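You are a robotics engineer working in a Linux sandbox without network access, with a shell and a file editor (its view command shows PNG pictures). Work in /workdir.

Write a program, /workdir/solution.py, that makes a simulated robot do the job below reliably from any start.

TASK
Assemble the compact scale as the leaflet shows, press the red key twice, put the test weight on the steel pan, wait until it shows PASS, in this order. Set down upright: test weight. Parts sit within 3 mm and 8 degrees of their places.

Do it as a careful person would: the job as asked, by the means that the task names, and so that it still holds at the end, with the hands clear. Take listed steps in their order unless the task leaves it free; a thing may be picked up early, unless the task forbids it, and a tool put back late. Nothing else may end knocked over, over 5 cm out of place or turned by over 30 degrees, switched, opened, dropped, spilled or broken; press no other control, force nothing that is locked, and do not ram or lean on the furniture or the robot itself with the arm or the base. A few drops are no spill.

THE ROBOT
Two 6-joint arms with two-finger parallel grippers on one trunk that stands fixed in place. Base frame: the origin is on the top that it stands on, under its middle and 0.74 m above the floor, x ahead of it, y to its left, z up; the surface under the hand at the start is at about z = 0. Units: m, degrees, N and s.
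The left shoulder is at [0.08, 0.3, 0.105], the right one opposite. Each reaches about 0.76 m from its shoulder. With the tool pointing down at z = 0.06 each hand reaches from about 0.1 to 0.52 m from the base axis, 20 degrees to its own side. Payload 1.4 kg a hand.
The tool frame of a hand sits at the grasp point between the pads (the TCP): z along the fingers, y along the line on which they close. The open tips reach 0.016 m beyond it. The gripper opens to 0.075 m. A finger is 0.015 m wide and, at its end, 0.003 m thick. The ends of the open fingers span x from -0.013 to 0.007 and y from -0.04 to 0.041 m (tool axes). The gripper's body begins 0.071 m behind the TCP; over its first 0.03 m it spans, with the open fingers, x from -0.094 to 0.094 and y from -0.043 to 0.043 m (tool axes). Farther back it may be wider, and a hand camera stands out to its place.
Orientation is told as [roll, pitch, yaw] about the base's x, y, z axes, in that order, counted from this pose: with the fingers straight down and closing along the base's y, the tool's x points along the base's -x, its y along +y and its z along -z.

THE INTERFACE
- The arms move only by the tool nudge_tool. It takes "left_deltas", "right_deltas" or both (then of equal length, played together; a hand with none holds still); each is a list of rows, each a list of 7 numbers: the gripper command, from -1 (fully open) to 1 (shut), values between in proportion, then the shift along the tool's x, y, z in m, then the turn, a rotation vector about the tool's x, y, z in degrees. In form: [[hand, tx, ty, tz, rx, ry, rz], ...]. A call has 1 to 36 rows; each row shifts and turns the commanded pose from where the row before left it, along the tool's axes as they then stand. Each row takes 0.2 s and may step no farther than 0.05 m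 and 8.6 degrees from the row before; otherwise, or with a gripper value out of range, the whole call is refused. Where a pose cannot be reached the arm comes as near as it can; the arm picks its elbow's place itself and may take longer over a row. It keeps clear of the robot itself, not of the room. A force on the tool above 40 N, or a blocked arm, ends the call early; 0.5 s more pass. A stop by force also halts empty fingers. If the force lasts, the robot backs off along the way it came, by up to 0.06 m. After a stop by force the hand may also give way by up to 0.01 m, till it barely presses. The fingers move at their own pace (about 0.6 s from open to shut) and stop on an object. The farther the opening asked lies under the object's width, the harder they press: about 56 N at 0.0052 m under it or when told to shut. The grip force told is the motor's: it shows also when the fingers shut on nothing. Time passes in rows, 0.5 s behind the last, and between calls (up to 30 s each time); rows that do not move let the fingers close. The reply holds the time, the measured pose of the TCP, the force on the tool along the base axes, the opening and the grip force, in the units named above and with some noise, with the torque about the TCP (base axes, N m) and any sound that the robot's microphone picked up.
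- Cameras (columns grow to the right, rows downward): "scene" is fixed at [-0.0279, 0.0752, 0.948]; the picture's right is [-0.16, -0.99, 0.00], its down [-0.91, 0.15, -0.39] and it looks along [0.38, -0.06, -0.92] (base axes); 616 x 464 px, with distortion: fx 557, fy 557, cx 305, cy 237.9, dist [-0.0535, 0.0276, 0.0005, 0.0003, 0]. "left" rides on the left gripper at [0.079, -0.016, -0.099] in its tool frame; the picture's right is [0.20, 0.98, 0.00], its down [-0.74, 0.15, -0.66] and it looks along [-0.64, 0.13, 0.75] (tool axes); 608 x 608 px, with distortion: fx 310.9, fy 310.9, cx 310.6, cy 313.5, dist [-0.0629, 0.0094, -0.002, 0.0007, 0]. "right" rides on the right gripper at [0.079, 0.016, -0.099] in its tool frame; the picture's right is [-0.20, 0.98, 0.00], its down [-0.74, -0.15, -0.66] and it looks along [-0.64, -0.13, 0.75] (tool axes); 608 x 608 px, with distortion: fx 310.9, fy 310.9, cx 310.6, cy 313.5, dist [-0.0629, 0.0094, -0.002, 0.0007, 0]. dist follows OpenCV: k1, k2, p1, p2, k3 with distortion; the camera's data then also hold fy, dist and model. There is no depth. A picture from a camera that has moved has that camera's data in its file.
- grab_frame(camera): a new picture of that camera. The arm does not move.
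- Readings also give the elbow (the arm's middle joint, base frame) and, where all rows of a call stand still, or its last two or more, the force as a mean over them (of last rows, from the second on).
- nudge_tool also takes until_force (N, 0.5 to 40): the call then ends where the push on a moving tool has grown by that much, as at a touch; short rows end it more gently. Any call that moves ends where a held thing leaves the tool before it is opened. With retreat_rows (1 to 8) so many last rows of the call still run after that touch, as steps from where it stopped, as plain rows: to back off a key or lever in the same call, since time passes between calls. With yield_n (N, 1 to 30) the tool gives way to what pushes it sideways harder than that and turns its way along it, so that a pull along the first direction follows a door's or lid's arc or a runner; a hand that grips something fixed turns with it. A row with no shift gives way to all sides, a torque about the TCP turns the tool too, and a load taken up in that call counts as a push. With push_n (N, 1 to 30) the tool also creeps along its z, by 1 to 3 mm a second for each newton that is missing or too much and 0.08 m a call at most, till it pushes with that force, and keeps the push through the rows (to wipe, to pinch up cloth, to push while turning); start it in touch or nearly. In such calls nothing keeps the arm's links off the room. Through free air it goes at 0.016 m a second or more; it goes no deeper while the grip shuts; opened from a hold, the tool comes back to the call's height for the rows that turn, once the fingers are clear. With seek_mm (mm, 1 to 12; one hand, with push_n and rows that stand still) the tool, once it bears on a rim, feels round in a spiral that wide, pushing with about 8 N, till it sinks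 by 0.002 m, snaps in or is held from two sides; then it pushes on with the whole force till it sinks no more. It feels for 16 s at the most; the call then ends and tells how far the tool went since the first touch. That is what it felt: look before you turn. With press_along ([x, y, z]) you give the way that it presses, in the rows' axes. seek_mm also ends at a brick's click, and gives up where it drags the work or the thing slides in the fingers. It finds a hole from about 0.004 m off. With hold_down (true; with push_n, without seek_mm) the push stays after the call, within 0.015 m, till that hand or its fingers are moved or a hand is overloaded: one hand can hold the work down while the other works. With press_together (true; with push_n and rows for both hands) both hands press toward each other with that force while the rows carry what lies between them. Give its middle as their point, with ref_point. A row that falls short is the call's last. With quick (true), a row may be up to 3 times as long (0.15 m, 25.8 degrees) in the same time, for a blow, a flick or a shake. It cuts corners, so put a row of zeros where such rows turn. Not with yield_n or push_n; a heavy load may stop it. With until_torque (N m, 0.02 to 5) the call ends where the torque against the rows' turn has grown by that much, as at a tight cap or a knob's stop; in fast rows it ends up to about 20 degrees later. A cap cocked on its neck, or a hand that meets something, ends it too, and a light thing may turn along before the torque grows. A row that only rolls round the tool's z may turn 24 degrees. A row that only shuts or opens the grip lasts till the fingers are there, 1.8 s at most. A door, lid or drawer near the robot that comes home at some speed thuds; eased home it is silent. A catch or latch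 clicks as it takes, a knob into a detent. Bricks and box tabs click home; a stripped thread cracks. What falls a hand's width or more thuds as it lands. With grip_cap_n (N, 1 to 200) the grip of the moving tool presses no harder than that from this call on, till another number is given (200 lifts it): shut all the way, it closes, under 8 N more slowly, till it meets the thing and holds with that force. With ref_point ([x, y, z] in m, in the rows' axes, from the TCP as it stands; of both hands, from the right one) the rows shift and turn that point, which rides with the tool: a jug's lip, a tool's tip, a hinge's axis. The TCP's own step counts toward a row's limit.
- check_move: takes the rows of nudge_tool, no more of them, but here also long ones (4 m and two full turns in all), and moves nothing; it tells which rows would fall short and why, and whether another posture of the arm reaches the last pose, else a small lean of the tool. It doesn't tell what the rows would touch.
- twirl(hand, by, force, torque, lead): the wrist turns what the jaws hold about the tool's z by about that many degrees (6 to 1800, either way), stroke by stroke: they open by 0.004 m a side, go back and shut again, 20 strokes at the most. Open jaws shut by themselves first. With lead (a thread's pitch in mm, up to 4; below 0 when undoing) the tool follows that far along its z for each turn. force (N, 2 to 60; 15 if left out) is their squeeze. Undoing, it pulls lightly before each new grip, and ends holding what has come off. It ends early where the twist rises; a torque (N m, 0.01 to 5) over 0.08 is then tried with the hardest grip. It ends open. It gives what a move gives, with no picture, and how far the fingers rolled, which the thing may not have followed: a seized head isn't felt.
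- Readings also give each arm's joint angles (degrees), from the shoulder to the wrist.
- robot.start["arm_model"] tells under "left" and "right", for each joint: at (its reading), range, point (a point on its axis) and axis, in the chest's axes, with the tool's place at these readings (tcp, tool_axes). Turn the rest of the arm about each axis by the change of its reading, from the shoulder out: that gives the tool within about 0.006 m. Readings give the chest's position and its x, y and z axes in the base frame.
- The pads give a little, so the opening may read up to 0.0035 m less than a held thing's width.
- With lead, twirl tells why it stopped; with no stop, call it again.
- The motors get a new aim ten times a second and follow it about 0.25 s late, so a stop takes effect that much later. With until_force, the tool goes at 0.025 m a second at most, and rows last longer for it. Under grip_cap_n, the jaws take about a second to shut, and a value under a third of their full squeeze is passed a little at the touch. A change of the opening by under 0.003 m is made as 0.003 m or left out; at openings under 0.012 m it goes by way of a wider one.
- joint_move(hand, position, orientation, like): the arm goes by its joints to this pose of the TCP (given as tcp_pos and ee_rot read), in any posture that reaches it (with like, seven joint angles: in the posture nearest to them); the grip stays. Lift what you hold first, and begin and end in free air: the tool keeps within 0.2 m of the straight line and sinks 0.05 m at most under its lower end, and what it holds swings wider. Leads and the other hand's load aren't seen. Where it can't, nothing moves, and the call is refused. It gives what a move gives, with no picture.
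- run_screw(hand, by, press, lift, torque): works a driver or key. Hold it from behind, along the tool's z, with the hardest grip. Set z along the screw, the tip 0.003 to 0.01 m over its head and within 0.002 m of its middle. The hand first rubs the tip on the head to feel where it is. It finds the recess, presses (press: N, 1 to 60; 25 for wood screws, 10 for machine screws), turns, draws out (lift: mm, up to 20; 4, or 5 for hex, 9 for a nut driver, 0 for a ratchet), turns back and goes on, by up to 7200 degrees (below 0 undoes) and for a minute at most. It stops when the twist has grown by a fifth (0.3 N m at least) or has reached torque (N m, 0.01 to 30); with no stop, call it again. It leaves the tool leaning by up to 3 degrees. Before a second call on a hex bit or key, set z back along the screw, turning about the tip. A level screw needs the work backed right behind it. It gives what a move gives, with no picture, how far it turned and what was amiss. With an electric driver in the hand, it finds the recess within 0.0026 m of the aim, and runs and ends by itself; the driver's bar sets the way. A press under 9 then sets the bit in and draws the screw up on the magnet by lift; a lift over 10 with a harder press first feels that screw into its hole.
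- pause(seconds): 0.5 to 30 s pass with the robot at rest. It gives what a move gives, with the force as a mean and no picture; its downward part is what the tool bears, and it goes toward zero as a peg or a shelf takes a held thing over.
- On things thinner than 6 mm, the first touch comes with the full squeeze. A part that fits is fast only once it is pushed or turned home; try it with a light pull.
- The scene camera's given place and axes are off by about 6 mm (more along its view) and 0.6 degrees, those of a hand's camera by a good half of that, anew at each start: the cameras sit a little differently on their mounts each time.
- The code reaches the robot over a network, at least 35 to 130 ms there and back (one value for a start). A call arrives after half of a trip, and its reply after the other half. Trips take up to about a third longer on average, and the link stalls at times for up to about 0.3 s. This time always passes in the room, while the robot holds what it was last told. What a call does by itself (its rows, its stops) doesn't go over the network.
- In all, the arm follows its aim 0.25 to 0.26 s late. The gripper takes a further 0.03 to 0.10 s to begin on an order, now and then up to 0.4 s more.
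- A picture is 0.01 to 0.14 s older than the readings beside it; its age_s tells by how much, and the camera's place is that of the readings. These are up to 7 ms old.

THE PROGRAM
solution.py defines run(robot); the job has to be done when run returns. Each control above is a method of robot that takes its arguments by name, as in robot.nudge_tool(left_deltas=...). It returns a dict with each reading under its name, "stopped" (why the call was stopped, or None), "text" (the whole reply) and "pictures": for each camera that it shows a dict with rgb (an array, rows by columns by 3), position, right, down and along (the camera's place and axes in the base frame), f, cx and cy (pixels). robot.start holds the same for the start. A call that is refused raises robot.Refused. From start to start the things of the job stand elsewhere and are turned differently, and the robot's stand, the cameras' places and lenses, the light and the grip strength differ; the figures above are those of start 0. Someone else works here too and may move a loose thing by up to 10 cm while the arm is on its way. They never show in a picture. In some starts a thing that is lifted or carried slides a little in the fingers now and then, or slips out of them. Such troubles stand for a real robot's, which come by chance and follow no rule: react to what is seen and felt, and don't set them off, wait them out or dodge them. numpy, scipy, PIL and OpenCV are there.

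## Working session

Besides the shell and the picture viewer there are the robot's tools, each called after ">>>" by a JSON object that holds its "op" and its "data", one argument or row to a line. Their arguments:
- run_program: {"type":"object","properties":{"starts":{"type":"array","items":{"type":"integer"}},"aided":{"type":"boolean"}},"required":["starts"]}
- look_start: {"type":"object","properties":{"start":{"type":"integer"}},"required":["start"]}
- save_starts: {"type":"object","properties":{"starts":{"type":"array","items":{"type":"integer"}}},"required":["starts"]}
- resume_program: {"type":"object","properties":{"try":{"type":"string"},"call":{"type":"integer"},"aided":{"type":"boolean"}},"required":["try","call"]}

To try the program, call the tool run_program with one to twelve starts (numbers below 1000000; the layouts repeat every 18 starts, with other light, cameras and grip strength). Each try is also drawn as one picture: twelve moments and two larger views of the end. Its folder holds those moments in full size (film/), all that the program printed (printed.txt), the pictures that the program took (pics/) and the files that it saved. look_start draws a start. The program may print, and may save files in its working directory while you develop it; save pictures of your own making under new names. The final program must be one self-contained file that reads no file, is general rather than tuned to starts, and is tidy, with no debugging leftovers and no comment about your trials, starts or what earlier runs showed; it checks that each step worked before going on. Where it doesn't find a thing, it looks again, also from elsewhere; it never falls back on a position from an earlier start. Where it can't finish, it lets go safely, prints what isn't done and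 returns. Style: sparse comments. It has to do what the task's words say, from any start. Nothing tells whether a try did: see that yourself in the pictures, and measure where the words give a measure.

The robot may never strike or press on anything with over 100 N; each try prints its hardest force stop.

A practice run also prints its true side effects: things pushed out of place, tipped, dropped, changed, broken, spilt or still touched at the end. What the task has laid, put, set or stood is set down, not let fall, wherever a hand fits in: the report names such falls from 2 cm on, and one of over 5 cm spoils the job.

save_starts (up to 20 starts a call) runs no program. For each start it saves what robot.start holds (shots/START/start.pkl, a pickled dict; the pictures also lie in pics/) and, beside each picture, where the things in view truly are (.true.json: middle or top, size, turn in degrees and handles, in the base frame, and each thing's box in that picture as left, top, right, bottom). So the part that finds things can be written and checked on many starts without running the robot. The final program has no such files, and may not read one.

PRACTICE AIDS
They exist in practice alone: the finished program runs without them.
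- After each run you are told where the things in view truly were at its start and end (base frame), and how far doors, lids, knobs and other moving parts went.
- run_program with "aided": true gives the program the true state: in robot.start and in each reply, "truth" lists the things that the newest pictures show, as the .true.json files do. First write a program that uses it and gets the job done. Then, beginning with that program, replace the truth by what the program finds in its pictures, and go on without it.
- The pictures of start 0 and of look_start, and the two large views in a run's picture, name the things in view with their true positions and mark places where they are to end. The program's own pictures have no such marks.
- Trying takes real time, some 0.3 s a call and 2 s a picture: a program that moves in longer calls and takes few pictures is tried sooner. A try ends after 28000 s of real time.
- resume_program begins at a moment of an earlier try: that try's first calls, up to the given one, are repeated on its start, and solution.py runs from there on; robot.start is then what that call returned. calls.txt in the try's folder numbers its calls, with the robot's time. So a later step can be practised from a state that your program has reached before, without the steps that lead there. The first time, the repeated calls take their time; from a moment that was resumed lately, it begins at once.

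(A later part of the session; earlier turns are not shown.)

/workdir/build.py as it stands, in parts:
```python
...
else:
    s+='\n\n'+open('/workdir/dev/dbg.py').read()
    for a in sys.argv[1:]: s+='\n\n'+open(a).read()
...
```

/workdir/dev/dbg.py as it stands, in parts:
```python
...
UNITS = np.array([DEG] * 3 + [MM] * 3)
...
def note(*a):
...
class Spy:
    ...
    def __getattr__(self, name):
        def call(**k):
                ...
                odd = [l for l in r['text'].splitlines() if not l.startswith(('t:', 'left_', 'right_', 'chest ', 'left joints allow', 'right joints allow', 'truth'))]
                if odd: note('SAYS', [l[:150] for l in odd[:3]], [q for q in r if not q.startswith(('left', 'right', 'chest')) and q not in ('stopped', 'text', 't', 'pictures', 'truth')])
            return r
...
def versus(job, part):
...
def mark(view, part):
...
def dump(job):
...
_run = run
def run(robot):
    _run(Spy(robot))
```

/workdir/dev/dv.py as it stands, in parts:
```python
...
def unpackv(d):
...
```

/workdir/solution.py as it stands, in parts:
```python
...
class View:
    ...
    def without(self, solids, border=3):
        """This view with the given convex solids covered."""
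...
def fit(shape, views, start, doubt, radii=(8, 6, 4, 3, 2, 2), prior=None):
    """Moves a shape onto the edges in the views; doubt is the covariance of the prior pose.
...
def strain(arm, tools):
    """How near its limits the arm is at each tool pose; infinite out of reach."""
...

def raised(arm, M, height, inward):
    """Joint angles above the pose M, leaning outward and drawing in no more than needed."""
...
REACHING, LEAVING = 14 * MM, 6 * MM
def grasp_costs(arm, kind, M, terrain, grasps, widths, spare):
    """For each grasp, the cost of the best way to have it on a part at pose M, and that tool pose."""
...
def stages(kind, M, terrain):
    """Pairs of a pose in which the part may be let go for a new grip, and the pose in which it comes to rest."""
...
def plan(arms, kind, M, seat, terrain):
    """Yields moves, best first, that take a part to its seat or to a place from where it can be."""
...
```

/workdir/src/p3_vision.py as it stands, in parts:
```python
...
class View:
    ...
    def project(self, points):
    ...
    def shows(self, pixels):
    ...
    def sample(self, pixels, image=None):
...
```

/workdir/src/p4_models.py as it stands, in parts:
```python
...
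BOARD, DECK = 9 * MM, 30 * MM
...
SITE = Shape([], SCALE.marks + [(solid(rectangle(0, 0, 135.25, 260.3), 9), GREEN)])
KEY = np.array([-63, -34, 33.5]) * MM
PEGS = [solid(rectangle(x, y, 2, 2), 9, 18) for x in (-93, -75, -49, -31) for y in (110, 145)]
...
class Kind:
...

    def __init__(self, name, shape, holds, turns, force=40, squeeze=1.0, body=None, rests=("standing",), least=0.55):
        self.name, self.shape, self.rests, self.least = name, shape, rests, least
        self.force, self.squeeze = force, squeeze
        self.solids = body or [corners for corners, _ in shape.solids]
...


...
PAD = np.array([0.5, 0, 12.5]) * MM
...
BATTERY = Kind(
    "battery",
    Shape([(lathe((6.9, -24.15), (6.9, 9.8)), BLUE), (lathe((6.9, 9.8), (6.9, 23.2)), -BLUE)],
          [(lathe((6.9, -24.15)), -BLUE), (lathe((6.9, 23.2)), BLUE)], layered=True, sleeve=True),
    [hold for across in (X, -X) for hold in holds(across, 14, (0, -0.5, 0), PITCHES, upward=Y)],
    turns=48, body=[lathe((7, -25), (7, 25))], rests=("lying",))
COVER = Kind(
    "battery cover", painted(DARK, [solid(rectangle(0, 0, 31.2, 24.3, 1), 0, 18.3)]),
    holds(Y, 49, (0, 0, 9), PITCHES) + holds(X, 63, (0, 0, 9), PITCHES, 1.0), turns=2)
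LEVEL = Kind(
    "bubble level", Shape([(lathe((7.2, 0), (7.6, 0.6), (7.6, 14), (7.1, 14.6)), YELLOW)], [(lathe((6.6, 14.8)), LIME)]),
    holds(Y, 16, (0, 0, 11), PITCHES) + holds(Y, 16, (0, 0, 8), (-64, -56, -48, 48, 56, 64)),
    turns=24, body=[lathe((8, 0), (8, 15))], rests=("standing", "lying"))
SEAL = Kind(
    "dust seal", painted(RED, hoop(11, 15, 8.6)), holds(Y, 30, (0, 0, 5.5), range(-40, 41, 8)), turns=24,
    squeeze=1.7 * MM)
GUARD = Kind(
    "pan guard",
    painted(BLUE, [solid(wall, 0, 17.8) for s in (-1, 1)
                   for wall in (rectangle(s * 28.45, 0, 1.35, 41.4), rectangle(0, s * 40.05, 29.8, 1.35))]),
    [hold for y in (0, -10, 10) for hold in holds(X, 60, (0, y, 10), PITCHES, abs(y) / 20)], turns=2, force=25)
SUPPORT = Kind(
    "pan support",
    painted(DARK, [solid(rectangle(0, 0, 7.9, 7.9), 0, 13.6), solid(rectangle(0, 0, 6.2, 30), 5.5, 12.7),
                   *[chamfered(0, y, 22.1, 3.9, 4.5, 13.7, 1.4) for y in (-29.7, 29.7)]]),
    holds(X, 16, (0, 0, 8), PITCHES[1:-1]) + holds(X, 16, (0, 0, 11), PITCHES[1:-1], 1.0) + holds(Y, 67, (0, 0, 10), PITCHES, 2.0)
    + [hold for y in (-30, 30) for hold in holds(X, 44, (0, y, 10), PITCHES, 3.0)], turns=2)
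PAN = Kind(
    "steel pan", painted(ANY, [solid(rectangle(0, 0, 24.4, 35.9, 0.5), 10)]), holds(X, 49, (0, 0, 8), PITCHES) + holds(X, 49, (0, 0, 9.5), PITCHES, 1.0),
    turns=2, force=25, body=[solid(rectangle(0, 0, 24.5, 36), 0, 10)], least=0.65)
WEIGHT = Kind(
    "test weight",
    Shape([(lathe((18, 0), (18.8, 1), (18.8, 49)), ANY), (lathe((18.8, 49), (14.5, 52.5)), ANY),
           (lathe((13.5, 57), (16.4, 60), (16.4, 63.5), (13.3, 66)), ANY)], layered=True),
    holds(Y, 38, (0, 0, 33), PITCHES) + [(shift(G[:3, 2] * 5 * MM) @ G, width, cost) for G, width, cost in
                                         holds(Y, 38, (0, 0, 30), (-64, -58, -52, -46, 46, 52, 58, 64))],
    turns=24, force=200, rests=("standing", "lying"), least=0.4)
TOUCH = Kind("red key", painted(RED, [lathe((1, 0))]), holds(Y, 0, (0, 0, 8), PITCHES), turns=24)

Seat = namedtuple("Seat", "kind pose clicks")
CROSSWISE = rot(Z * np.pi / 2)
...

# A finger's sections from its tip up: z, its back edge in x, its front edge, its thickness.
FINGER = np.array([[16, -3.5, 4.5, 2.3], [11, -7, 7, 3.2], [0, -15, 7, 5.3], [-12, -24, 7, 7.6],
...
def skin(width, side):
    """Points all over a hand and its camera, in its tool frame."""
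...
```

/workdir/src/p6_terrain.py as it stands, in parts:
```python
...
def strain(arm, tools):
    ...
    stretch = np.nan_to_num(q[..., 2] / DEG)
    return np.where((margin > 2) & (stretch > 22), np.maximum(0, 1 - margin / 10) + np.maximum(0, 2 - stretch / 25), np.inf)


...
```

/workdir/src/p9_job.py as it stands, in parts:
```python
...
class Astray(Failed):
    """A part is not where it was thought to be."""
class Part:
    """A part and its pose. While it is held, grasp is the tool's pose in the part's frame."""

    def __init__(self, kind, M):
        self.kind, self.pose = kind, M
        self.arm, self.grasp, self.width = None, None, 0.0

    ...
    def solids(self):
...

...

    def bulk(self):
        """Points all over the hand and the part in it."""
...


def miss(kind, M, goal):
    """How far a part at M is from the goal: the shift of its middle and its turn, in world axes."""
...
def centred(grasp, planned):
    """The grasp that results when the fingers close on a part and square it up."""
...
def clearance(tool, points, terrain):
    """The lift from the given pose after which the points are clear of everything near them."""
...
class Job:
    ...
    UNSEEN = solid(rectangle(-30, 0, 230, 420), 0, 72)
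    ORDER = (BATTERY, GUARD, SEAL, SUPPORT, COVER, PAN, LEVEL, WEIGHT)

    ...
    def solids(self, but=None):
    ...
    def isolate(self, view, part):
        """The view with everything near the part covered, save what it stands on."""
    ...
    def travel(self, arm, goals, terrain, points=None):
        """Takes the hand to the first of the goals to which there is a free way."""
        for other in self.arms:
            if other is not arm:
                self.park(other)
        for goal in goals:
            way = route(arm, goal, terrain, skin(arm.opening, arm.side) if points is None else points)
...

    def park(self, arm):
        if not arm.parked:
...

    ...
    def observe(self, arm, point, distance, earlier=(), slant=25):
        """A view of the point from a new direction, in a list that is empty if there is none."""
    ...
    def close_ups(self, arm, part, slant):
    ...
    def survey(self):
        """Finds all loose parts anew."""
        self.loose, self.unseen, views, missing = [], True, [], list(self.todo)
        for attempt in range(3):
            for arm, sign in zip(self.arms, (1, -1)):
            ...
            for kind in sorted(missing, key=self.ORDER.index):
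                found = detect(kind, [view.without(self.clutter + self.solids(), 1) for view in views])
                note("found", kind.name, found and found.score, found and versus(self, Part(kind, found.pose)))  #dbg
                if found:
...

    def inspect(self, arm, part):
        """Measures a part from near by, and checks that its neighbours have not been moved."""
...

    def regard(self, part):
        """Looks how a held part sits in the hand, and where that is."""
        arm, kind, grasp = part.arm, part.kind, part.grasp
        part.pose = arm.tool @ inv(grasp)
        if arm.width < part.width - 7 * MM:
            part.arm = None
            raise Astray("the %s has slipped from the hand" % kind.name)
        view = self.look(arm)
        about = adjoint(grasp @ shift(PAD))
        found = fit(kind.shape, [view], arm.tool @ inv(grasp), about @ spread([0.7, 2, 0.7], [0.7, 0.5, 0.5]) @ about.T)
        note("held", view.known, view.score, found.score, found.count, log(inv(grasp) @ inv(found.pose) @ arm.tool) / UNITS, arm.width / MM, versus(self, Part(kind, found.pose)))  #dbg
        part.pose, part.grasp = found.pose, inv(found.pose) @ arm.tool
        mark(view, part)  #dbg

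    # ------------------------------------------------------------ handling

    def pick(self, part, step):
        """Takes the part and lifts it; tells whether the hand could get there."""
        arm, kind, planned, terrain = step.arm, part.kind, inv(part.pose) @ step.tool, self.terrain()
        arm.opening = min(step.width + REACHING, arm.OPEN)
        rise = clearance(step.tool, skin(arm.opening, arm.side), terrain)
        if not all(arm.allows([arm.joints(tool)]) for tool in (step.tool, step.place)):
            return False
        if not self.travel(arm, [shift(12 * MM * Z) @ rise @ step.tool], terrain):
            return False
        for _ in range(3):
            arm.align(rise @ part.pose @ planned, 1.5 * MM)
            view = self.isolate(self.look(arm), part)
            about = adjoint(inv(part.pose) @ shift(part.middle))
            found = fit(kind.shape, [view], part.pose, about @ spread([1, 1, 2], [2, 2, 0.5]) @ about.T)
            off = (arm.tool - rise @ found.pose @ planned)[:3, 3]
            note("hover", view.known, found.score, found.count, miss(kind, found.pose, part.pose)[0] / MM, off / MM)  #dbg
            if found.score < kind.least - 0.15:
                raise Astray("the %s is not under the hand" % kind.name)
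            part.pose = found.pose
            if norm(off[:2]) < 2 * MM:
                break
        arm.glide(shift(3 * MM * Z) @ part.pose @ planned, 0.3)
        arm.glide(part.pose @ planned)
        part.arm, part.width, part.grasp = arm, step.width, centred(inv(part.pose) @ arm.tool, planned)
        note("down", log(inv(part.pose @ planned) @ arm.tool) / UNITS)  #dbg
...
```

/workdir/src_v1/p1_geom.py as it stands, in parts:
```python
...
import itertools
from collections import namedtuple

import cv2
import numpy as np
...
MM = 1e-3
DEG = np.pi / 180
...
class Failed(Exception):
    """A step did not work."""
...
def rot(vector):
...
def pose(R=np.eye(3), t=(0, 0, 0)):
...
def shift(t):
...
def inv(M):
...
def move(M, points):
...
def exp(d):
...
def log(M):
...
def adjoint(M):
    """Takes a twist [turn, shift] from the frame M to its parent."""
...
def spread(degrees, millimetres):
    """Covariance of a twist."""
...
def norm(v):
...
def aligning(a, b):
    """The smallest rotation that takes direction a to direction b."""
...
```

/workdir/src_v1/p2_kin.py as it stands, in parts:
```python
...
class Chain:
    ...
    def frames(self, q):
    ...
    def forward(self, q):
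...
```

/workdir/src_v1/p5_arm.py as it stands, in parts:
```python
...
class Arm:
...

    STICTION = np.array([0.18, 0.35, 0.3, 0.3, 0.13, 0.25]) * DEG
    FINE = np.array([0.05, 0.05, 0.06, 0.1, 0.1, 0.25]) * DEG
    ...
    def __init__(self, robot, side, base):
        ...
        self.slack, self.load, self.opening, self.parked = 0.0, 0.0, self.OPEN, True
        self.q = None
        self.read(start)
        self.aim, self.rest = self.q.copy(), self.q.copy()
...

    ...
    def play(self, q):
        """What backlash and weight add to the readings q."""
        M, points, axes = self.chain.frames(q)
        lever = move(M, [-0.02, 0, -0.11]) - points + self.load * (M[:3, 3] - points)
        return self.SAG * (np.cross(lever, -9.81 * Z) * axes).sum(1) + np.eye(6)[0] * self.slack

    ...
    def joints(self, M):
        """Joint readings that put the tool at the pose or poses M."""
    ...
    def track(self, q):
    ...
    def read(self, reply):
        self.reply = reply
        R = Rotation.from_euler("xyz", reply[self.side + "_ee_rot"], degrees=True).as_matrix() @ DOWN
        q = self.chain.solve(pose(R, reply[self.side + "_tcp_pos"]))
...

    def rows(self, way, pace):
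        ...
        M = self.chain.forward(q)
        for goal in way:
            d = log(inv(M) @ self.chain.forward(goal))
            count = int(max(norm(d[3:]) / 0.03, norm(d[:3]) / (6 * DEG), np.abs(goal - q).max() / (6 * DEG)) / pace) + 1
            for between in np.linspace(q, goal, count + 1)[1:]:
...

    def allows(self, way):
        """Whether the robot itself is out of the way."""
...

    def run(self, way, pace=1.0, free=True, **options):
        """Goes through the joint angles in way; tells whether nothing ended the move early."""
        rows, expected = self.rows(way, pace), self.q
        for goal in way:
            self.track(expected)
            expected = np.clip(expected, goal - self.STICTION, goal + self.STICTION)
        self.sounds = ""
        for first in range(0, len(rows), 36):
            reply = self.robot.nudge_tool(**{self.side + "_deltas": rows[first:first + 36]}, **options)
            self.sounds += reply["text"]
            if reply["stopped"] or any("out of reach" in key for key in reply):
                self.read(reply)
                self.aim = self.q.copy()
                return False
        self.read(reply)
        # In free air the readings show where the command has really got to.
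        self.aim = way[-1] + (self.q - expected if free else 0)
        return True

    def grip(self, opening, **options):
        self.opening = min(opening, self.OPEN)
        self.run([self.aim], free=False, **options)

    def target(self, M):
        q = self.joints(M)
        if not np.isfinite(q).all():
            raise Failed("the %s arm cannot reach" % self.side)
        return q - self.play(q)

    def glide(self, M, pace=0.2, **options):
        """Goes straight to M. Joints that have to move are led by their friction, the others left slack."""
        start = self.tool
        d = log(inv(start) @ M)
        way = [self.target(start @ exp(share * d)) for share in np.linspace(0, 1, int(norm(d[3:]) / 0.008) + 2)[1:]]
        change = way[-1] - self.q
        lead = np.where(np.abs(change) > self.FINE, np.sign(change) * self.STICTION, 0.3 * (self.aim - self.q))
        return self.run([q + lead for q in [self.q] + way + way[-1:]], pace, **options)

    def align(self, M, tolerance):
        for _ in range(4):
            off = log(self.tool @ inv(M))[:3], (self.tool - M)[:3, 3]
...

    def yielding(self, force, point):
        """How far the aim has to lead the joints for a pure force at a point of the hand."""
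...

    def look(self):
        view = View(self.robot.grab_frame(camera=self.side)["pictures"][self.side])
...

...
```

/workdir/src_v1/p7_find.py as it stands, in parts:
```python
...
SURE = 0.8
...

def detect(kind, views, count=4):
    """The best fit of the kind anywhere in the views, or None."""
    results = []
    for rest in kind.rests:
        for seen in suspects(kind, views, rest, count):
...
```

View /workdir/v/a.png

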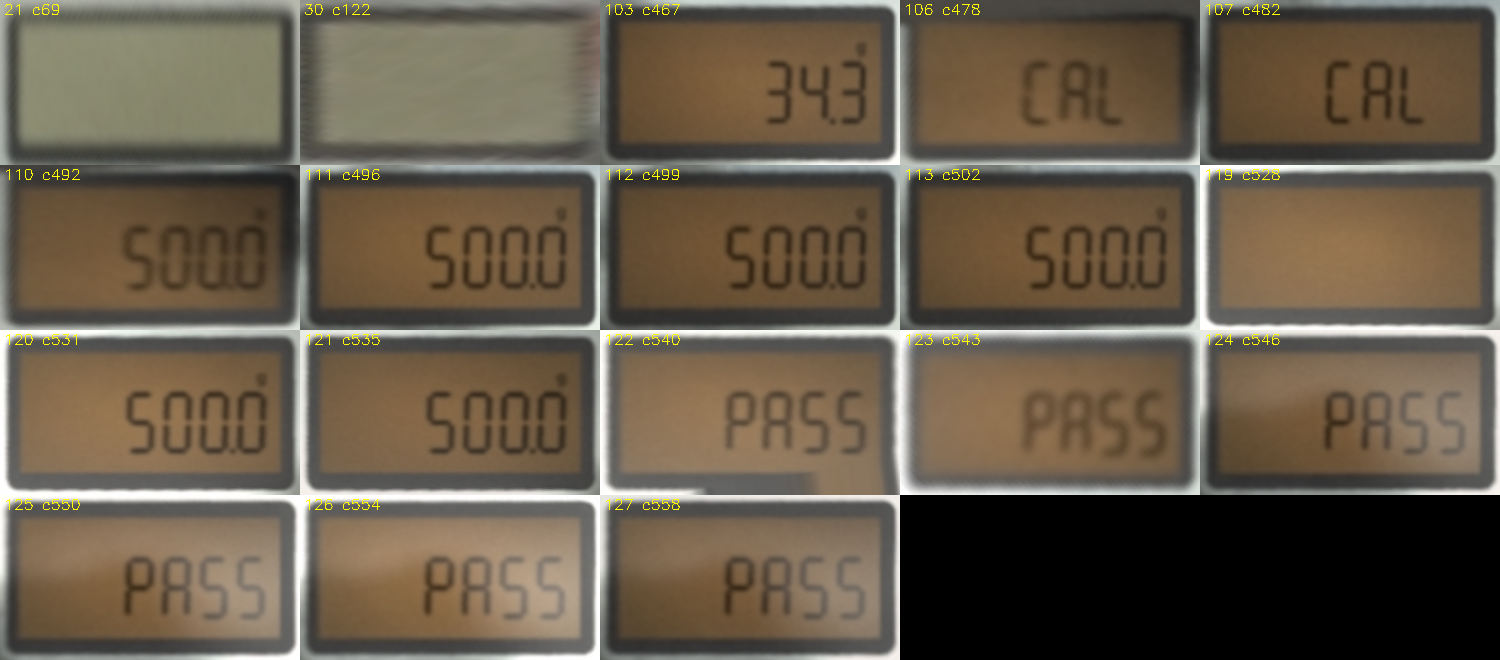

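```bash
cd /workdir; grep -E "held|PLAN" runs/016_start2/log.txt | awk '{if($3=="PLAN")printf "\n%s %s: ",$4,$5; else printf "%s/%s/%s ",$5,$6,$7}'; echo; python3 - <<'E'
p='src/p5_arm.py'; s=open(p).read()
s=s.replace("STICTION = np.array([0.18, 0.35, 0.3, 0.3, 0.13, 0.25]) * DEG","STICTION = np.array([0.18, 0.32, 0.24, 0.27, 0.2, 0.2]) * DEG")
s=s.replace("""        self.q = None
        self.read(start)""","""        self.q, self.unsure, self.heard = None, 10.0, ""
        self.read(start)""")
s=s.replace("""        self.reply = reply
""","""        self.reply = reply  #dbg
""")
s=s.replace("""        for goal in way:
            d = log(inv(M) @ self.chain.forward(goal))
            count""","""        for goal in np.clip(way, self.chain.low + 0.3 * DEG, self.chain.high - 0.3 * DEG):
            d = log(inv(M) @ self.chain.forward(goal))
            count""")
i=s.index("    def run(self, way"); j=s.index("    def yielding(")
s=s[:i]+'''    def run(self, way, pace=1.0, free=True, **options):
        """Goes through the joint angles in way; tells whether nothing ended the move early."""
        rows, expected = self.rows(way, pace), self.q
        self.unsure += 0.3 + np.abs(way[-1] - self.q).max() / (5 * DEG)
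        for goal in way:
            self.track(expected)
            expected = np.clip(expected, goal - self.STICTION, goal + self.STICTION)
        for first in range(0, len(rows), 36):
            reply = self.robot.nudge_tool(**{self.side + "_deltas": rows[first:first + 36]}, **options)
            self.heard += str(reply.get("heard", ""))
            if reply["stopped"] or any("out of reach" in key for key in reply):
                self.read(reply)
                self.aim, self.unsure = self.q.copy(), 10.0
                return False
        self.read(reply)
        # In free air the readings show where the command has really got to.
        trust = free * self.unsure / (self.unsure + 1)
        self.aim = np.clip(way[-1], self.chain.low, self.chain.high) + trust * (self.q - expected)
        self.unsure *= 1 - trust
        return True

    def grip(self, opening, **options):
        self.opening = min(opening, self.OPEN)
        self.run([self.aim], free=False, **options)

    def target(self, M):
        q = self.joints(M)
        if not np.isfinite(q).all():
            raise Failed("the %s arm cannot reach" % self.side)
        return q - self.play(q)

    def glide(self, *stops, pace=0.2, free=True):
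        """Goes straight from stop to stop. Joints that have to move are led by their friction, the others left slack."""
        way = []
        for start, end in zip((self.tool, *stops), stops):
            d = log(inv(start) @ end)
            way += [self.target(start @ exp(share * d)) for share in np.linspace(0, 1, int(norm(d[3:]) / 0.008) + 2)[1:]]
        change = way[-1] - self.q
        lead = np.where(np.abs(change) > self.FINE, np.sign(change) * self.STICTION, 0.3 * (self.aim - self.q))
        return self.run([q + lead for q in [self.q] + way + way[-1:]], pace, free)

    def descend(self, M, sideways, upward):
        """Comes down to M, from above so that the joints' friction is known; tells whether it is within the limits."""
        for _ in range(4):
            off = (self.tool - M)[:3, 3]
            if off[2] < 1.5 * MM + norm(off[:2]):
                self.glide(shift(7 * MM * Z) @ M, pace=0.4)
            self.glide(M)
            off, turned = (self.tool - M)[:3, 3], log(self.tool @ inv(M))[:3]
            note("   align", off / MM, turned / DEG)  #dbg
            if norm(off[:2]) < sideways and abs(off[2]) < upward and norm(turned) < 1.5 * DEG:
                return True
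        return False

    def push(self, force, rest):
        """Presses down with the pads; rest is how far the aim leads the joints in free air."""
        _, points, axes = self.chain.frames(self.q + self.errors[:6])
        torques = (np.cross(move(inv(self.base) @ self.tool, PAD) - points, -force * Z) * axes).sum(1)
        return self.run([self.q + rest + torques / self.STIFFNESS] * 2, 0.3, free=False)

'''+s[s.index("    def look(self):"):]
open(p,'w').write(s)

p='src/p6_terrain.py'; s=open(p).read()
s=s.replace("np.maximum(0, 2 - stretch / 25)","np.maximum(0, 2.2 - stretch / 30)")
open(p,'w').write(s)

p='src/p4_models.py'; s=open(p).read()
s=s.replace("squeeze=1.7 * MM","squeeze=2.6 * MM")
i=s.index('Seat = namedtuple'); j=s.index('# A finger')
s=s[:i]+'''# A seat has the pushes that take a part home; they end at the snap, if it has one.
Seat = namedtuple("Seat", "kind pose pushes snaps")
CROSSWISE = rot(Z * np.pi / 2)
FIRM = (5, 8, 12, 16, 21, 27)
ASSEMBLY = [
    Seat(BATTERY, pose(rot(X * np.pi / 2), [0.0795, -0.0004, 0.037]), FIRM, True),
    Seat(BATTERY, pose(rot(X * np.pi / 2), [0.0565, -0.0004, 0.037]), FIRM, True),
    Seat(COVER, pose(CROSSWISE, [0.068, 0, DECK]), FIRM, True),
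    Seat(LEVEL, shift([-0.022, -0.042, 0.0245]), (4, 9), False),
    Seat(SEAL, shift([-0.004, 0, DECK]), (), False),
    Seat(GUARD, pose(CROSSWISE, [-0.004, 0, DECK]), (4,), False),
    Seat(SUPPORT, pose(CROSSWISE, [-0.004, 0, 0.0395]), FIRM, True),
    Seat(PAN, pose(CROSSWISE, [-0.004, 0, 0.0455]), (3,), False)]
WEIGHING = Seat(WEIGHT, shift([-0.004, 0, 0.0555]), (2,), False)

'''+s[j:]
open(p,'w').write(s)

p='src/p7_find.py'; s=open(p).read()
s=s.rstrip('\n')+'''


GLYPHS = {"": "", "adef": "C", "abcefg": "A", "def": "L", "abefg": "P", "acdfg": "S", "abcdef": "O"}
SEGMENTS = dict(a=(5.8, 0), b=(2.9, -2.35), c=(-2.9, -2.35), d=(-5.8, 0), e=(-2.9, 2.35), f=(2.9, 2.35), g=(0, 0))


def read_display(view):
    """The four seven-segment characters on the display; 5 reads as S and 0 as O."""
    darkness = []
    for cell, (x, y) in itertools.product(range(4), SEGMENTS.values()):
        along, across = (X * 1.5, Y) if y else (Y * 0.8, X)
        grid = np.linspace(-1, 1, 7)[:, None, None] * along + np.linspace(-1.8, 1.8, 13)[:, None] * across
        pixels = view.project((grid + [x - 75.6, y + 18.05 - 7.48 * cell, 30.6]) * MM)
        if not view.shows(pixels).all():
            return None
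        profile = view.sample(pixels).mean((0, 2))
        darkness.append(1 - profile[4:9].min() / min(profile[:4].max(), profile[9:].max()))
    lit = np.reshape(darkness, (4, 7)) > max(0.04, 0.3 * np.sort(darkness)[-6])
    return "".join(GLYPHS.get("".join(itertools.compress(SEGMENTS, cell)), "?") for cell in lit)
'''
open(p,'w').write(s)
E
cd dev; python3 -c "
from dv import *
D=pickle.load(open('../runs/016_start2/log.pkl','rb'))
print([(i,read_display(unpackv(D['V'][i]))) for i in [0,1,2,21,75,76,85,94,101,102]+list(range(103,128))])"
```

```text
battery right: 
battery right: 
battery right: 
battery right: 0.99/0.61/37 0.93/0.45/28 0.93/0.47/29 0.85/0.67/41 
battery left: 1.00/0.46/32 0.77/0.36/25 0.66/0.29/20 
battery cover: 0.86/0.99/121 0.70/0.67/81 0.71/0.83/100 0.70/0.76/93 0.69/0.82/99 
bubble level: 
bubble level: 1.00/0.77/23 0.91/0.97/30 0.92/1.00/31 0.94/0.66/21 
dust seal: 0.98/0.02/2 0.94/0.00/0 0.91/0.00/0 
pan guard: 0.98/0.69/209 0.97/0.73/223 0.95/0.73/220 0.73/0.52/158 
pan support: 0.96/0.93/100 0.97/0.85/92 0.97/0.82/89 0.97/0.66/71 
steel pan: 0.97/0.97/111 0.97/0.96/109 0.97/0.99/114 
test weight: 1.00/0.55/76 0.99/0.51/71 0.98/0.64/88 0.98/0.65/90 
[(0, ''), (1, ''), (2, ''), (21, ''), (75, 'OO'), (76, None), (85, 'OO'), (94, 'OO'), (101, None), (102, '???'), (103, '???'), (104, '???'), (105, '???'), (106, None), (107, 'CAL'), (108, 'CAL'), (109, 'CAL'), (110, 'SOOO'), (111, 'SOOO'), (112, 'SOOO'), (113, 'SOOO'), (114, None), (115, None), (116, None), (117, None), (118, None), (119, ''), (120, 'SOOO'), (121, 'SOOO'), (122, None), (123, 'PASS'), (124, 'PASS'), (125, 'PASS'), (126, 'PASS'), (127, 'PASS')]
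```

```bash
cd /workdir; python3 - <<'E'
p='src/p5_arm.py'; s=open(p).read()
i=s.index("    def push(self"); j=s.index("    def look(self):")
s=s[:i]+'''    def push(self, force, depth=0.0):
        """Presses down with the pads on what lies that far under them."""
        _, points, axes = self.chain.frames(self.q + self.errors[:6])
        torques = (np.cross(move(inv(self.base) @ self.tool, PAD) - points, -force * Z) * axes).sum(1)
        lead = np.clip(self.aim - self.q, -self.STICTION, self.STICTION) + torques / self.STIFFNESS
        return self.run([self.target(shift(-depth * Z) @ self.tool) + lead] * 2, 0.3, free=False)

'''+s[j:]
open(p,'w').write(s)

p='src/p7_find.py'; s=open(p).read()
s=s.replace('''def detect(kind, views, count=4):
    """The best fit of the kind anywhere in the views, or None."""
    results = []
''','''def detect(kind, views, hints=(), count=4):
    """The best fit of the kind anywhere in the views, or None; hints are poses to be tried first."""
    results = sorted((measure(kind, clearest(views, kind, M, 4), M) for M in hints), key=merit, reverse=True)
    if results and merit(results[0]) > SURE:
        return results[0]
''')
open(p,'w').write(s)

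p='src/p9_job.py'; s=open(p).read()
s=s.replace('''    """A part and its pose. While it is held, grasp is the tool's pose in the part's frame."""''',
'''    """A part and its pose. While it is held, grasp is the tool's pose in its frame, and taken is that at the pick."""''')
s=s.replace("self.arm, self.grasp, self.width = None, None, 0.0","self.arm, self.grasp, self.taken, self.width = None, None, None, 0.0")
s=s.replace('''        self.loose, self.unseen, views, missing = [], True, [], list(self.todo)
''','''        before, self.loose, self.unseen, views, missing = self.loose, [], True, [], list(self.todo)
''')
s=s.replace('''                found = detect(kind, [view.without(self.clutter + self.solids(), 1) for view in views])
''','''                clear = [view.without(self.clutter + self.solids(), 1) for view in views]
                found = detect(kind, clear, [part.pose for part in before if part.kind is kind])
''')
s=s.replace('''        for other in self.arms:
            if other is not arm:
                self.park(other)
        for goal in goals:''','''        self.make_room(arm)
        for goal in goals:''')
s=s.replace('''    def park(self, arm):''','''    def make_room(self, arm):
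        for other in self.arms:
            if other is not arm:
                self.park(other)

    def park(self, arm):''')
s=s.replace('''    ORDER = (''','''    SLIPS = [pose(rot(Y * pitch * DEG), np.array([x, 0, z]) * MM)
             for pitch in (0, -12, 12, -25, 25, -40, 40) for x in (0, -5, 5) for z in (0, -5, 5)]
    NUDGES = np.array([(0, 0, 0), (0, 0, 0), (0, -0.9, 0), (0, 0.9, 0), (0.9, 0, 0), (-0.9, 0, 0)]) * MM
    ORDER = (''')
i=s.index("    def regard(self, part):")
s=s[:i]+'''    def regard(self, part):
        """Looks how a held part sits in the hand, and where that is; tells whether it can be made out."""
        arm, kind = part.arm, part.kind
        part.pose = arm.tool @ inv(part.grasp)
        view = self.look(arm)

        def refit(grasp, degrees, millimetres):
            about = adjoint(grasp @ shift(PAD))
            doubt = about @ spread([0.7, degrees, 0.7], [millimetres, 0.5, millimetres]) @ about.T
            return fit(kind.shape, [view], arm.tool @ inv(grasp), doubt)

        found = refit(part.taken, 2, 0.5)
        if found.score < 0.7:
            slid = max((refit(part.taken @ shift(PAD) @ slip @ shift(-PAD), 5, 2) for slip in self.SLIPS), key=merit)
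            note("  wide", found.score, found.count, slid.score, slid.count, log(shift(-PAD) @ inv(part.taken) @ inv(slid.pose) @ arm.tool @ shift(PAD)) / UNITS)  #dbg
            if slid.score > max(found.score + 0.2, 0.5) and slid.count > found.count:
                found, part.taken = slid, inv(slid.pose) @ arm.tool
        note("held", view.known, view.score, found.score, found.count, log(shift(-PAD) @ inv(part.taken) @ inv(found.pose) @ arm.tool @ shift(PAD)) / UNITS, arm.width / MM, versus(self, Part(kind, found.pose)))  #dbg
        seen = found.score > 0.35
        if arm.width < part.width - 7 * MM or kind is SEAL and not seen:
            part.arm = None
            self.withdraw(arm)
            raise Astray("the %s has slipped from the hand" % kind.name)
        part.grasp = inv(found.pose) @ arm.tool if seen else part.grasp
        part.pose = arm.tool @ inv(part.grasp)
        mark(view, part)  #dbg
        return seen

    def shows(self, arm, word, looks):
        """Waits for the display to show the word."""
        views = []
        for attempt in range(looks):
            if attempt % 3 == 0:
                views += self.observe(arm, DISPLAY, 0.15, views, 15)
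            else:
                self.robot.pause(seconds=0.5 + 0.2 * attempt)
                views.append(self.look(arm))
            note("display", word, views and read_display(views[-1]))  #dbg
            if views and read_display(views[-1]) == word:
                return True
        return False

    # ------------------------------------------------------------ handling

    def pick(self, part, step):
        """Takes the part and lifts it; tells whether the hand could get there."""
        arm, kind, planned, terrain = step.arm, part.kind, inv(part.pose) @ step.tool, self.terrain()
        self.make_room(arm)
        arm.opening = min(step.width + REACHING, arm.OPEN)
        rise = clearance(step.tool, skin(arm.opening, arm.side), terrain)
        if not all(arm.allows([arm.joints(tool)]) for tool in (step.tool, step.place)):
            return False
        if not self.travel(arm, [shift(12 * MM * Z) @ rise @ step.tool], terrain):
            return False
        for _ in range(3):
            arm.descend(rise @ part.pose @ planned, 3 * MM, 4 * MM)
            view = self.isolate(self.look(arm), part)
            about = adjoint(inv(part.pose) @ shift(part.middle))
            found = fit(kind.shape, [view], part.pose, about @ spread([1, 1, 2], [2, 2, 0.5]) @ about.T)
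            off = (arm.tool - rise @ found.pose @ planned)[:3, 3]
            note("hover", view.known, found.score, found.count, miss(kind, found.pose, part.pose)[0] / MM, off / MM)  #dbg
            if found.score < kind.least - 0.15:
                raise Astray("the %s is not under the hand" % kind.name)
            part.pose = found.pose
            if norm(off[:2]) < 3 * MM:
                break
        arm.descend(part.pose @ planned, 1.8 * MM, 1.3 * MM)
        part.arm, part.width = arm, step.width
        part.grasp = part.taken = centred(inv(part.pose) @ arm.tool, planned)
        note("down", log(inv(part.pose @ planned) @ arm.tool) / UNITS)  #dbg
        arm.grip(max(0, step.width - kind.squeeze), grip_cap_n=kind.force)
        if kind is SEAL and arm.width > step.width - MM:
            arm.grip(arm.width - 3.5 * MM)
        note("shut", arm.width / MM, step.width / MM, arm.reply[arm.side + "_grasp_force"])  #dbg
        if not -6 * MM < arm.width - step.width < 3 * MM:
            self.release(part, REACHING)
            raise Astray("the fingers missed the %s" % kind.name)
        arm.load, arm.unsure = kind.weight, 10.0
        arm.glide(shift(Z * (0.025 + arm.load * 1.5 * MM)) @ arm.tool, pace=0.3)
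        self.regard(part)
        return True

    def withdraw(self, arm):
        arm.load, arm.unsure = 0.0, 10.0
        way = [raised(arm, arm.tool, height, 0) for height in (0.008, 0.02, 0.04)]
        arm.run([q for q in way if q is not None] or [arm.aim], 0.4)

    def release(self, part, spare):
        arm, part.arm = part.arm, None
        arm.grip(part.width + spare, grip_cap_n=200)
        self.withdraw(arm)

    def carry(self, part, goal):
        """Brings the held part over the goal; gives the lift that is left to go down, or None."""
        arm, terrain = part.arm, self.terrain(part)
        rise = clearance(goal @ part.grasp, part.bulk(), terrain)
        high = shift(10 * MM * Z) @ rise @ goal @ part.grasp
        if np.isfinite(strain(arm, np.array([high, goal @ part.grasp]))).all():
            near = norm((arm.tool - high)[:2, 3]) < 8 * MM and norm(log(inv(high) @ arm.tool)[:3]) < 6 * DEG
            if near or self.travel(arm, [high], terrain, part.bulk()):
                return rise
        return None

    def set_aside(self, part, first=()):
        """Sets the held part down on a free spot."""
        arm, kind, terrain = part.arm, part.kind, self.terrain(part)

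        def others():
            options = [grasp_costs(arm, kind, goal, terrain, part.grasp[None], np.array([part.width]), REACHING)
                       for goal, _ in stages(kind, part.pose, terrain)]
            for cost, tool in sorted(options, key=lambda option: option[0][0])[:8]:
                if np.isfinite(cost[0]):
                    yield tool[0] @ inv(part.grasp)

        for goal in itertools.chain(first, others()):
            rise = self.carry(part, goal)
            if rise is not None:
                self.regard(part)
                arm.descend(rise @ goal @ part.grasp, 3 * MM, 4 * MM)
                arm.glide(goal @ part.grasp, free=False)
                if kind is not SEAL:
                    arm.push(1.5 + arm.load)
                part.pose = goal if kind is BATTERY else pose(aligning(goal[:3, 2], Z) @ goal[:3, :3], [*goal[:2, 3], floor(goal[:3, 3])])
                note("aside", goal[:3, 3] / MM)  #dbg
                return self.release(part, REACHING)
        raise Failed("there is no place to set the %s down" % kind.name)

    def aim(self, part, goal):
        """Lines the held part up just above the goal; gives the lift that is left to go down, or None."""
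        for attempt in range(4):
            rise = self.carry(part, goal)
            if rise is None:
                return None
            part.arm.descend(rise @ goal @ part.grasp, 1.5 * MM, 3 * MM)
            seen = self.regard(part)
            off, turned = miss(part.kind, part.pose, rise @ goal)
            note("off", off / MM, turned / DEG)  #dbg
            if seen and norm(off[:2]) < 1.5 * MM and off[2] > -3.5 * MM and norm(turned) < 2 * DEG:
                return rise
        return None

    def lower(self, part, goal, rise, seat):
        """Lowers the held part into its seat and pushes it home; tells whether it got there."""
        arm, start = part.arm, part.arm.tool

        def within(height):
            seen = self.regard(part)
            off, turned = miss(part.kind, part.pose, goal)
            note("within", height / MM, off / MM, turned / DEG, arm.reply[arm.side + "_ft_force"], arm.heard)  #dbg
            return seen and off[2] < height and norm(off[:2]) < 2.7 * MM and norm(turned) < 5 * DEG

        arm.heard, entry = "", min(rise[2, 3], (start - goal @ part.grasp)[2, 3]) - 3 * MM
        arm.glide(shift(entry * Z) @ goal @ part.grasp, goal @ part.grasp, free=False)
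        if within(9 * MM if part.kind is SEAL else 6.5 * MM) or "snap" in arm.heard:
            if not seat.pushes:
                return True
            for force in seat.pushes:
                if "snap" in arm.heard or not arm.push(force + arm.load):
                    break
                note("push", force, *[a / u for a, u in zip(miss(part.kind, arm.tool @ inv(part.grasp), goal), (MM, DEG))], arm.reply[arm.side + "_ft_force"], arm.heard)  #dbg
            arm.push(0.5 + arm.load)
            if "snap" in arm.heard or within(1.2 * MM if seat.snaps else 2.5 * MM):
                return True
        arm.glide(shift(5 * MM * Z) @ start)
        return False

    def insert(self, part, goal, seat):
        """Puts the held part into its seat, if that can be done with the present grasp."""
        arm, kind, taken = part.arm, part.kind, part.taken
        for nudge in self.NUDGES:
            if part.taken is not taken:
                cost, tool = grasp_costs(arm, kind, seat.pose, self.terrain(part), part.grasp[None], np.array([part.width]), LEAVING)
                if not np.isfinite(cost[0]):
                    return False
                goal, taken = tool[0] @ inv(part.grasp), part.taken
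            rise = self.aim(part, shift(nudge) @ goal)
            if part.taken is taken:
                if rise is None:
                    return False
                if self.lower(part, shift(nudge) @ goal, rise, seat):
                    return True
        return False

    def seated(self, arm, part, seat):
        """Checks by sound or by sight that a part that was let go sits in its seat."""
        kind, part.pose = part.kind, seat.pose
        if "snap" in arm.heard:
            return True
        views = self.close_ups(arm, part, 30)
        there = fit(kind.shape, views, seat.pose, spread(1.5, 0.8), (4, 3, 2, 2))
        found = there if there.score > SURE else polish(kind, views, seat.pose)
        off, turned = miss(kind, found.pose, seat.pose)
        note("SEATED", kind.name, there.score, *[a / u for a, u in zip(miss(kind, there.pose, seat.pose), (MM, DEG))], found.score, off / MM, turned / DEG, versus(self, Part(kind, there.pose)))  #dbg
        if found.score < there.score + 0.15 and there.score > 0.4:
            off, turned = miss(kind, there.pose, seat.pose)
        elif found.score < 0.4:
            raise Astray("the %s is not in its place" % kind.name)
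        part.pose = found.pose
        return norm(off) < 2.5 * MM and norm(turned) < 6 * DEG

    def fetch(self, seat):
        """Picks up a part for the seat; gives it, the move that was chosen and the part's goal."""
        def moves(part):
            return plan(self.arms, part.kind, part.pose, seat.pose, self.terrain(part))

        options = [(step, part) for part in self.loose if part.kind is seat.kind for step in itertools.islice(moves(part), 1)]
        for first, part in sorted(options, key=lambda option: option[0].cost):
            self.inspect(first.arm, part)
            for step in itertools.islice(moves(part), 40):
                note("PLAN", part.kind.name, step.arm.side, step.cost, step.staged, step.width, step.goal[:3, 3] / MM, step.tool[:3, 2])  #dbg
                goal = step.place @ inv(step.tool) @ part.pose
                if self.pick(part, step):
                    return part, step, goal
        raise Failed("there is no way to take the %s" % seat.kind.name)

    # ------------------------------------------------------------ the steps

    def install(self, seat):
        for _ in range(8):
            try:
                part, step, goal = self.fetch(seat)
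                if step.staged or not self.insert(part, goal, seat):
                    self.set_aside(part, [goal] * step.staged)
                    continue
                self.release(part, LEAVING)
                if self.seated(step.arm, part, seat):
                    note("DONE", part.kind.name)  #dbg
                    part.pose = seat.pose
                    self.loose.remove(part)
                    self.fitted.append(part)
                    self.todo.remove(part.kind)
                    return
            except Astray as trouble:
                note("ASTRAY", trouble)  #dbg
                self.survey()
        raise Failed("the %s does not go into its place" % seat.kind.name)

    def press(self, word):
        """Presses the red key once, after which the display shows the word."""
        for force in (4, 7, 11):
            terrain = self.terrain()
            options = [(cost + extra, arm, tool) for arm in self.arms for extra, cost, tool in zip(
                TOUCH.costs, *grasp_costs(arm, TOUCH, shift(KEY), terrain, TOUCH.grasps, TOUCH.widths, 0))]
            for cost, arm, tool in sorted(options, key=lambda option: option[0]):
                self.make_room(arm)
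                arm.opening = 0.0
                if np.isfinite(cost) and self.travel(arm, [shift(20 * MM * Z) @ tool], terrain):
                    break
            else:
                raise Failed("there is no way to the red key")
            self.look(arm)
            arm.heard = ""
            arm.descend(tool, 2 * MM, 2 * MM)
            arm.push(force, 6 * MM + (arm.tool - tool)[2, 3])
            note("pressing", force, (arm.tool - tool)[:3, 3] / MM, arm.reply[arm.side + "_ft_force"], arm.heard)  #dbg
            arm.glide(shift(20 * MM * Z) @ tool, pace=0.5)
            if self.shows(arm, word, 4) or "click" in arm.heard:
                return
        raise Failed("the red key does not respond")

    def wait_for_pass(self):
        if not any(self.shows(arm, "PASS", 8) for arm in sorted(self.arms, key=lambda arm: arm.parked)):
            raise Failed("the display does not show PASS")

    def clear_away(self):
        """Sets down whatever is still held, and takes both hands back."""
        for part in self.loose:
            if part.arm:
                self.set_aside(part)
        for arm in self.arms:
            self.park(arm)


def run(robot):
    steps = [("find the parts", Job.survey)]
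    steps += [("fit the " + seat.kind.name, partial(Job.install, seat=seat)) for seat in ASSEMBLY]
    steps += [("press the red key", partial(Job.press, word="CAL")),
              ("press the red key again", partial(Job.press, word="SOOO")),
              ("put the test weight on the pan", partial(Job.install, seat=WEIGHING)),
              ("wait for PASS", Job.wait_for_pass)]
    job = None
    try:
        job = Job(robot)
        _STATE["job"] = job  #dbg
        while steps:
            steps[0][1](job)
            del steps[0]
        print("The scale is assembled and shows PASS.")
    except (Failed, robot.Refused) as trouble:
        print("Stopped: %s. Not done: %s." % (trouble, "; ".join(name for name, _ in steps)))
    try:
        if job:
            job.clear_away()
    except (Failed, robot.Refused) as trouble:
        print("The hands are not clear: %s." % trouble)
'''
open(p,'w').write(s)

p='src/p1_geom.py'; s=open(p).read()
s=s.replace("from collections import namedtuple\n","from collections import namedtuple\nfrom functools import partial\n")
open(p,'w').write(s)

p='src/p4_models.py'; s=open(p).read()
s=s.replace('rests=("standing",), least=0.55):','rests=("standing",), least=0.55, weight=0.0):')
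s=s.replace("self.force, self.squeeze = force, squeeze","self.force, self.squeeze, self.weight = force, squeeze, weight")
s=s.replace('rests=("standing", "lying"), least=0.4)','rests=("standing", "lying"), least=0.4, weight=4.9)')
s=s.replace("KEY = np.array([-63, -34, 33.5]) * MM","KEY, DISPLAY = np.array([[-63, -34, 33.5], [-73.5, 16, 30.6]]) * MM")
open(p,'w').write(s)
p='src/p5_arm.py'; s=open(p).read()
s=s.replace("+ self.load * (M[:3, 3] - points)","+ self.load / 4.9 * (M[:3, 3] - points)")
open(p,'w').write(s)
p='dev/dbg.py'; s=open(p).read()
s=s.replace("""    _run(Spy(robot))""","""    try: _run(Spy(robot))
    finally: dump(_STATE['job'])""")
s=s.replace("if odd: note(","if odd and not odd[0].startswith('heard: snap') and not odd[0].startswith('heard: click'): note(")
open(p,'w').write(s)
E
python3 build.py; python3 -m pyflakes solution.py 2>/dev/null | head
```

```text
1599 lines
```

>>> {"op": "run_program", "data": {
  "starts": [3,0],
  "aided": true
}}

```text
start 3: the program ran to its end; ended at 645 s after 446 calls; force stops 0; side effects: none; picture: runs/022_start3/film.png
truly, at the start (base frame, m): dust seal middle [0.218, 0.199, 0.014], turned -97.0 degrees; steel pan middle [0.363, -0.073, 0.014], turned -90.0 degrees; pan guard middle [0.4, -0.21, 0.018], turned -65.0 degrees; penlight battery middle [0.119, 0.13, 0.007], turned -85.0 degrees; penlight battery middle [0.3, 0.308, 0.016], turned -135.0 degrees; battery cover middle [0.433, 0.185, 0.018], turned 15.0 degrees; bubble level middle [0.227, 0.278, 0.017], turned 95.0 degrees; pan support middle [0.193, -0.05, 0.016], turned 95.0 degrees; red key middle [0.255, 0.018, 0.031], slid to -0.0 (shut 0.0, open 0.002); test weight middle [0.189, -0.143, 0.042], turned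 -116.0 degrees; steel pan top [0.363, -0.073, 0.019], turned -90.0 degrees; compact scale middle [0.318, 0.052, 0.03], turned -90.0 degrees; scale job board middle [0.318, 0.052, 0.012], turned -90.0 degrees; leaflet middle [0.584, 0.043, 0.133], turned -89.0 degrees; grey key middle [0.232, 0.018, 0.031], slid to -0.0 (shut 0.0, open 0.002)
truly, at the end (base frame, m): steel pan middle [0.314, 0.052, 0.05], turned -90.0 degrees; pan guard middle [0.313, 0.053, 0.038], turned -90.0 degrees; battery cover middle [0.386, 0.053, 0.038], turned -90.0 degrees; bubble level middle [0.296, 0.01, 0.032], turned 79.0 degrees; red key middle [0.255, 0.018, 0.031], slid to -0.0 (shut 0.0, open 0.002); test weight middle [0.313, 0.053, 0.088], turned -83.0 degrees; steel pan top [0.314, 0.052, 0.055], turned -90.0 degrees; compact scale middle [0.318, 0.053, 0.03], turned -90.0 degrees; scale job board middle [0.318, 0.052, 0.012], turned -90.0 degrees; leaflet middle [0.584, 0.043, 0.133], turned -89.0 degrees; grey key middle [0.232, 0.018, 0.031], slid to -0.0 (shut 0.0, open 0.002)
truly, parts that move: red key slides from 0 (shut) to 2 (open) mm: -0 at the start, -0 to 1.5 on the way, -0 at the end; grey key slides from 0 (shut) to 2 (open) mm: -0 at the start, -0 to -0 on the way, -0 at the end
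The scale is assembled and shows PASS.
calls 446 views 107 t 644.5 real 587

start 0: the program ran to its end; ended at 257 s after 133 calls; force stops 0; side effects: none; picture: runs/022_start0/film.png
truly, at the start (base frame, m): dust seal middle [0.294, 0.112, 0.014], turned -132.0 degrees; steel pan middle [0.475, -0.143, 0.014], turned 24.0 degrees; pan guard middle [0.366, -0.26, 0.018], turned 0.0 degrees; penlight battery middle [0.276, 0.171, 0.016], turned 159.0 degrees; penlight battery middle [0.367, 0.162, 0.016], turned -155.0 degrees; battery cover middle [0.48, 0.168, 0.018], turned 166.0 degrees; bubble level middle [0.241, 0.227, 0.017], turned 112.0 degrees; pan support middle [0.303, -0.123, 0.019], turned -90.0 degrees; red key middle [0.305, -0.032, 0.031], slid to -0.0 (shut 0.0, open 0.002); test weight middle [0.184, -0.187, 0.019], turned -88.0 degrees; steel pan top [0.475, -0.143, 0.019], turned 24.0 degrees; compact scale middle [0.368, 0.002, 0.03], turned -90.0 degrees; grey key middle [0.282, -0.032, 0.031], slid to -0.0 (shut 0.0, open 0.002); scale job board middle [0.368, 0.002, 0.012], turned -90.0 degrees; leaflet middle [0.628, 0.002, 0.133], turned -90.0 degrees
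truly, at the end (base frame, m): dust seal middle [0.294, 0.112, 0.014], turned -132.0 degrees; steel pan middle [0.475, -0.143, 0.014], turned 24.0 degrees; pan guard middle [0.366, -0.26, 0.018], turned 0.0 degrees; penlight battery middle [0.276, 0.171, 0.016], turned 159.0 degrees; penlight battery middle [0.367, 0.162, 0.016], turned -155.0 degrees; battery cover middle [0.48, 0.168, 0.018], turned 166.0 degrees; bubble level middle [0.241, 0.227, 0.017], turned 112.0 degrees; pan support middle [0.303, -0.123, 0.019], turned -90.0 degrees; red key middle [0.305, -0.032, 0.031], slid to -0.0 (shut 0.0, open 0.002); test weight middle [0.184, -0.187, 0.019], turned -88.0 degrees; steel pan top [0.475, -0.143, 0.019], turned 24.0 degrees; compact scale middle [0.368, 0.002, 0.03], turned -90.0 degrees; grey key middle [0.282, -0.032, 0.031], slid to -0.0 (shut 0.0, open 0.002); scale job board middle [0.368, 0.002, 0.012], turned -90.0 degrees; leaflet middle [0.628, 0.002, 0.133], turned -90.0 degrees
truly, parts that move: red key slides from 0 (shut) to 2 (open) mm: -0 at the start, -0 to -0 on the way, -0 at the end; grey key slides from 0 (shut) to 2 (open) mm: -0 at the start, -0 to -0 on the way, -0 at the end
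Stopped: the battery cover cannot be found. Not done: find the parts; fit the battery; fit the battery; fit the battery cover; fit the bubble level; fit the dust seal; fit the pan guard; fit the pan support; fit the steel pan; press the red key; press the red key again; put the test weight on the pan; wait for PASS.
calls 133 views 40 t 256.9 real 204
```

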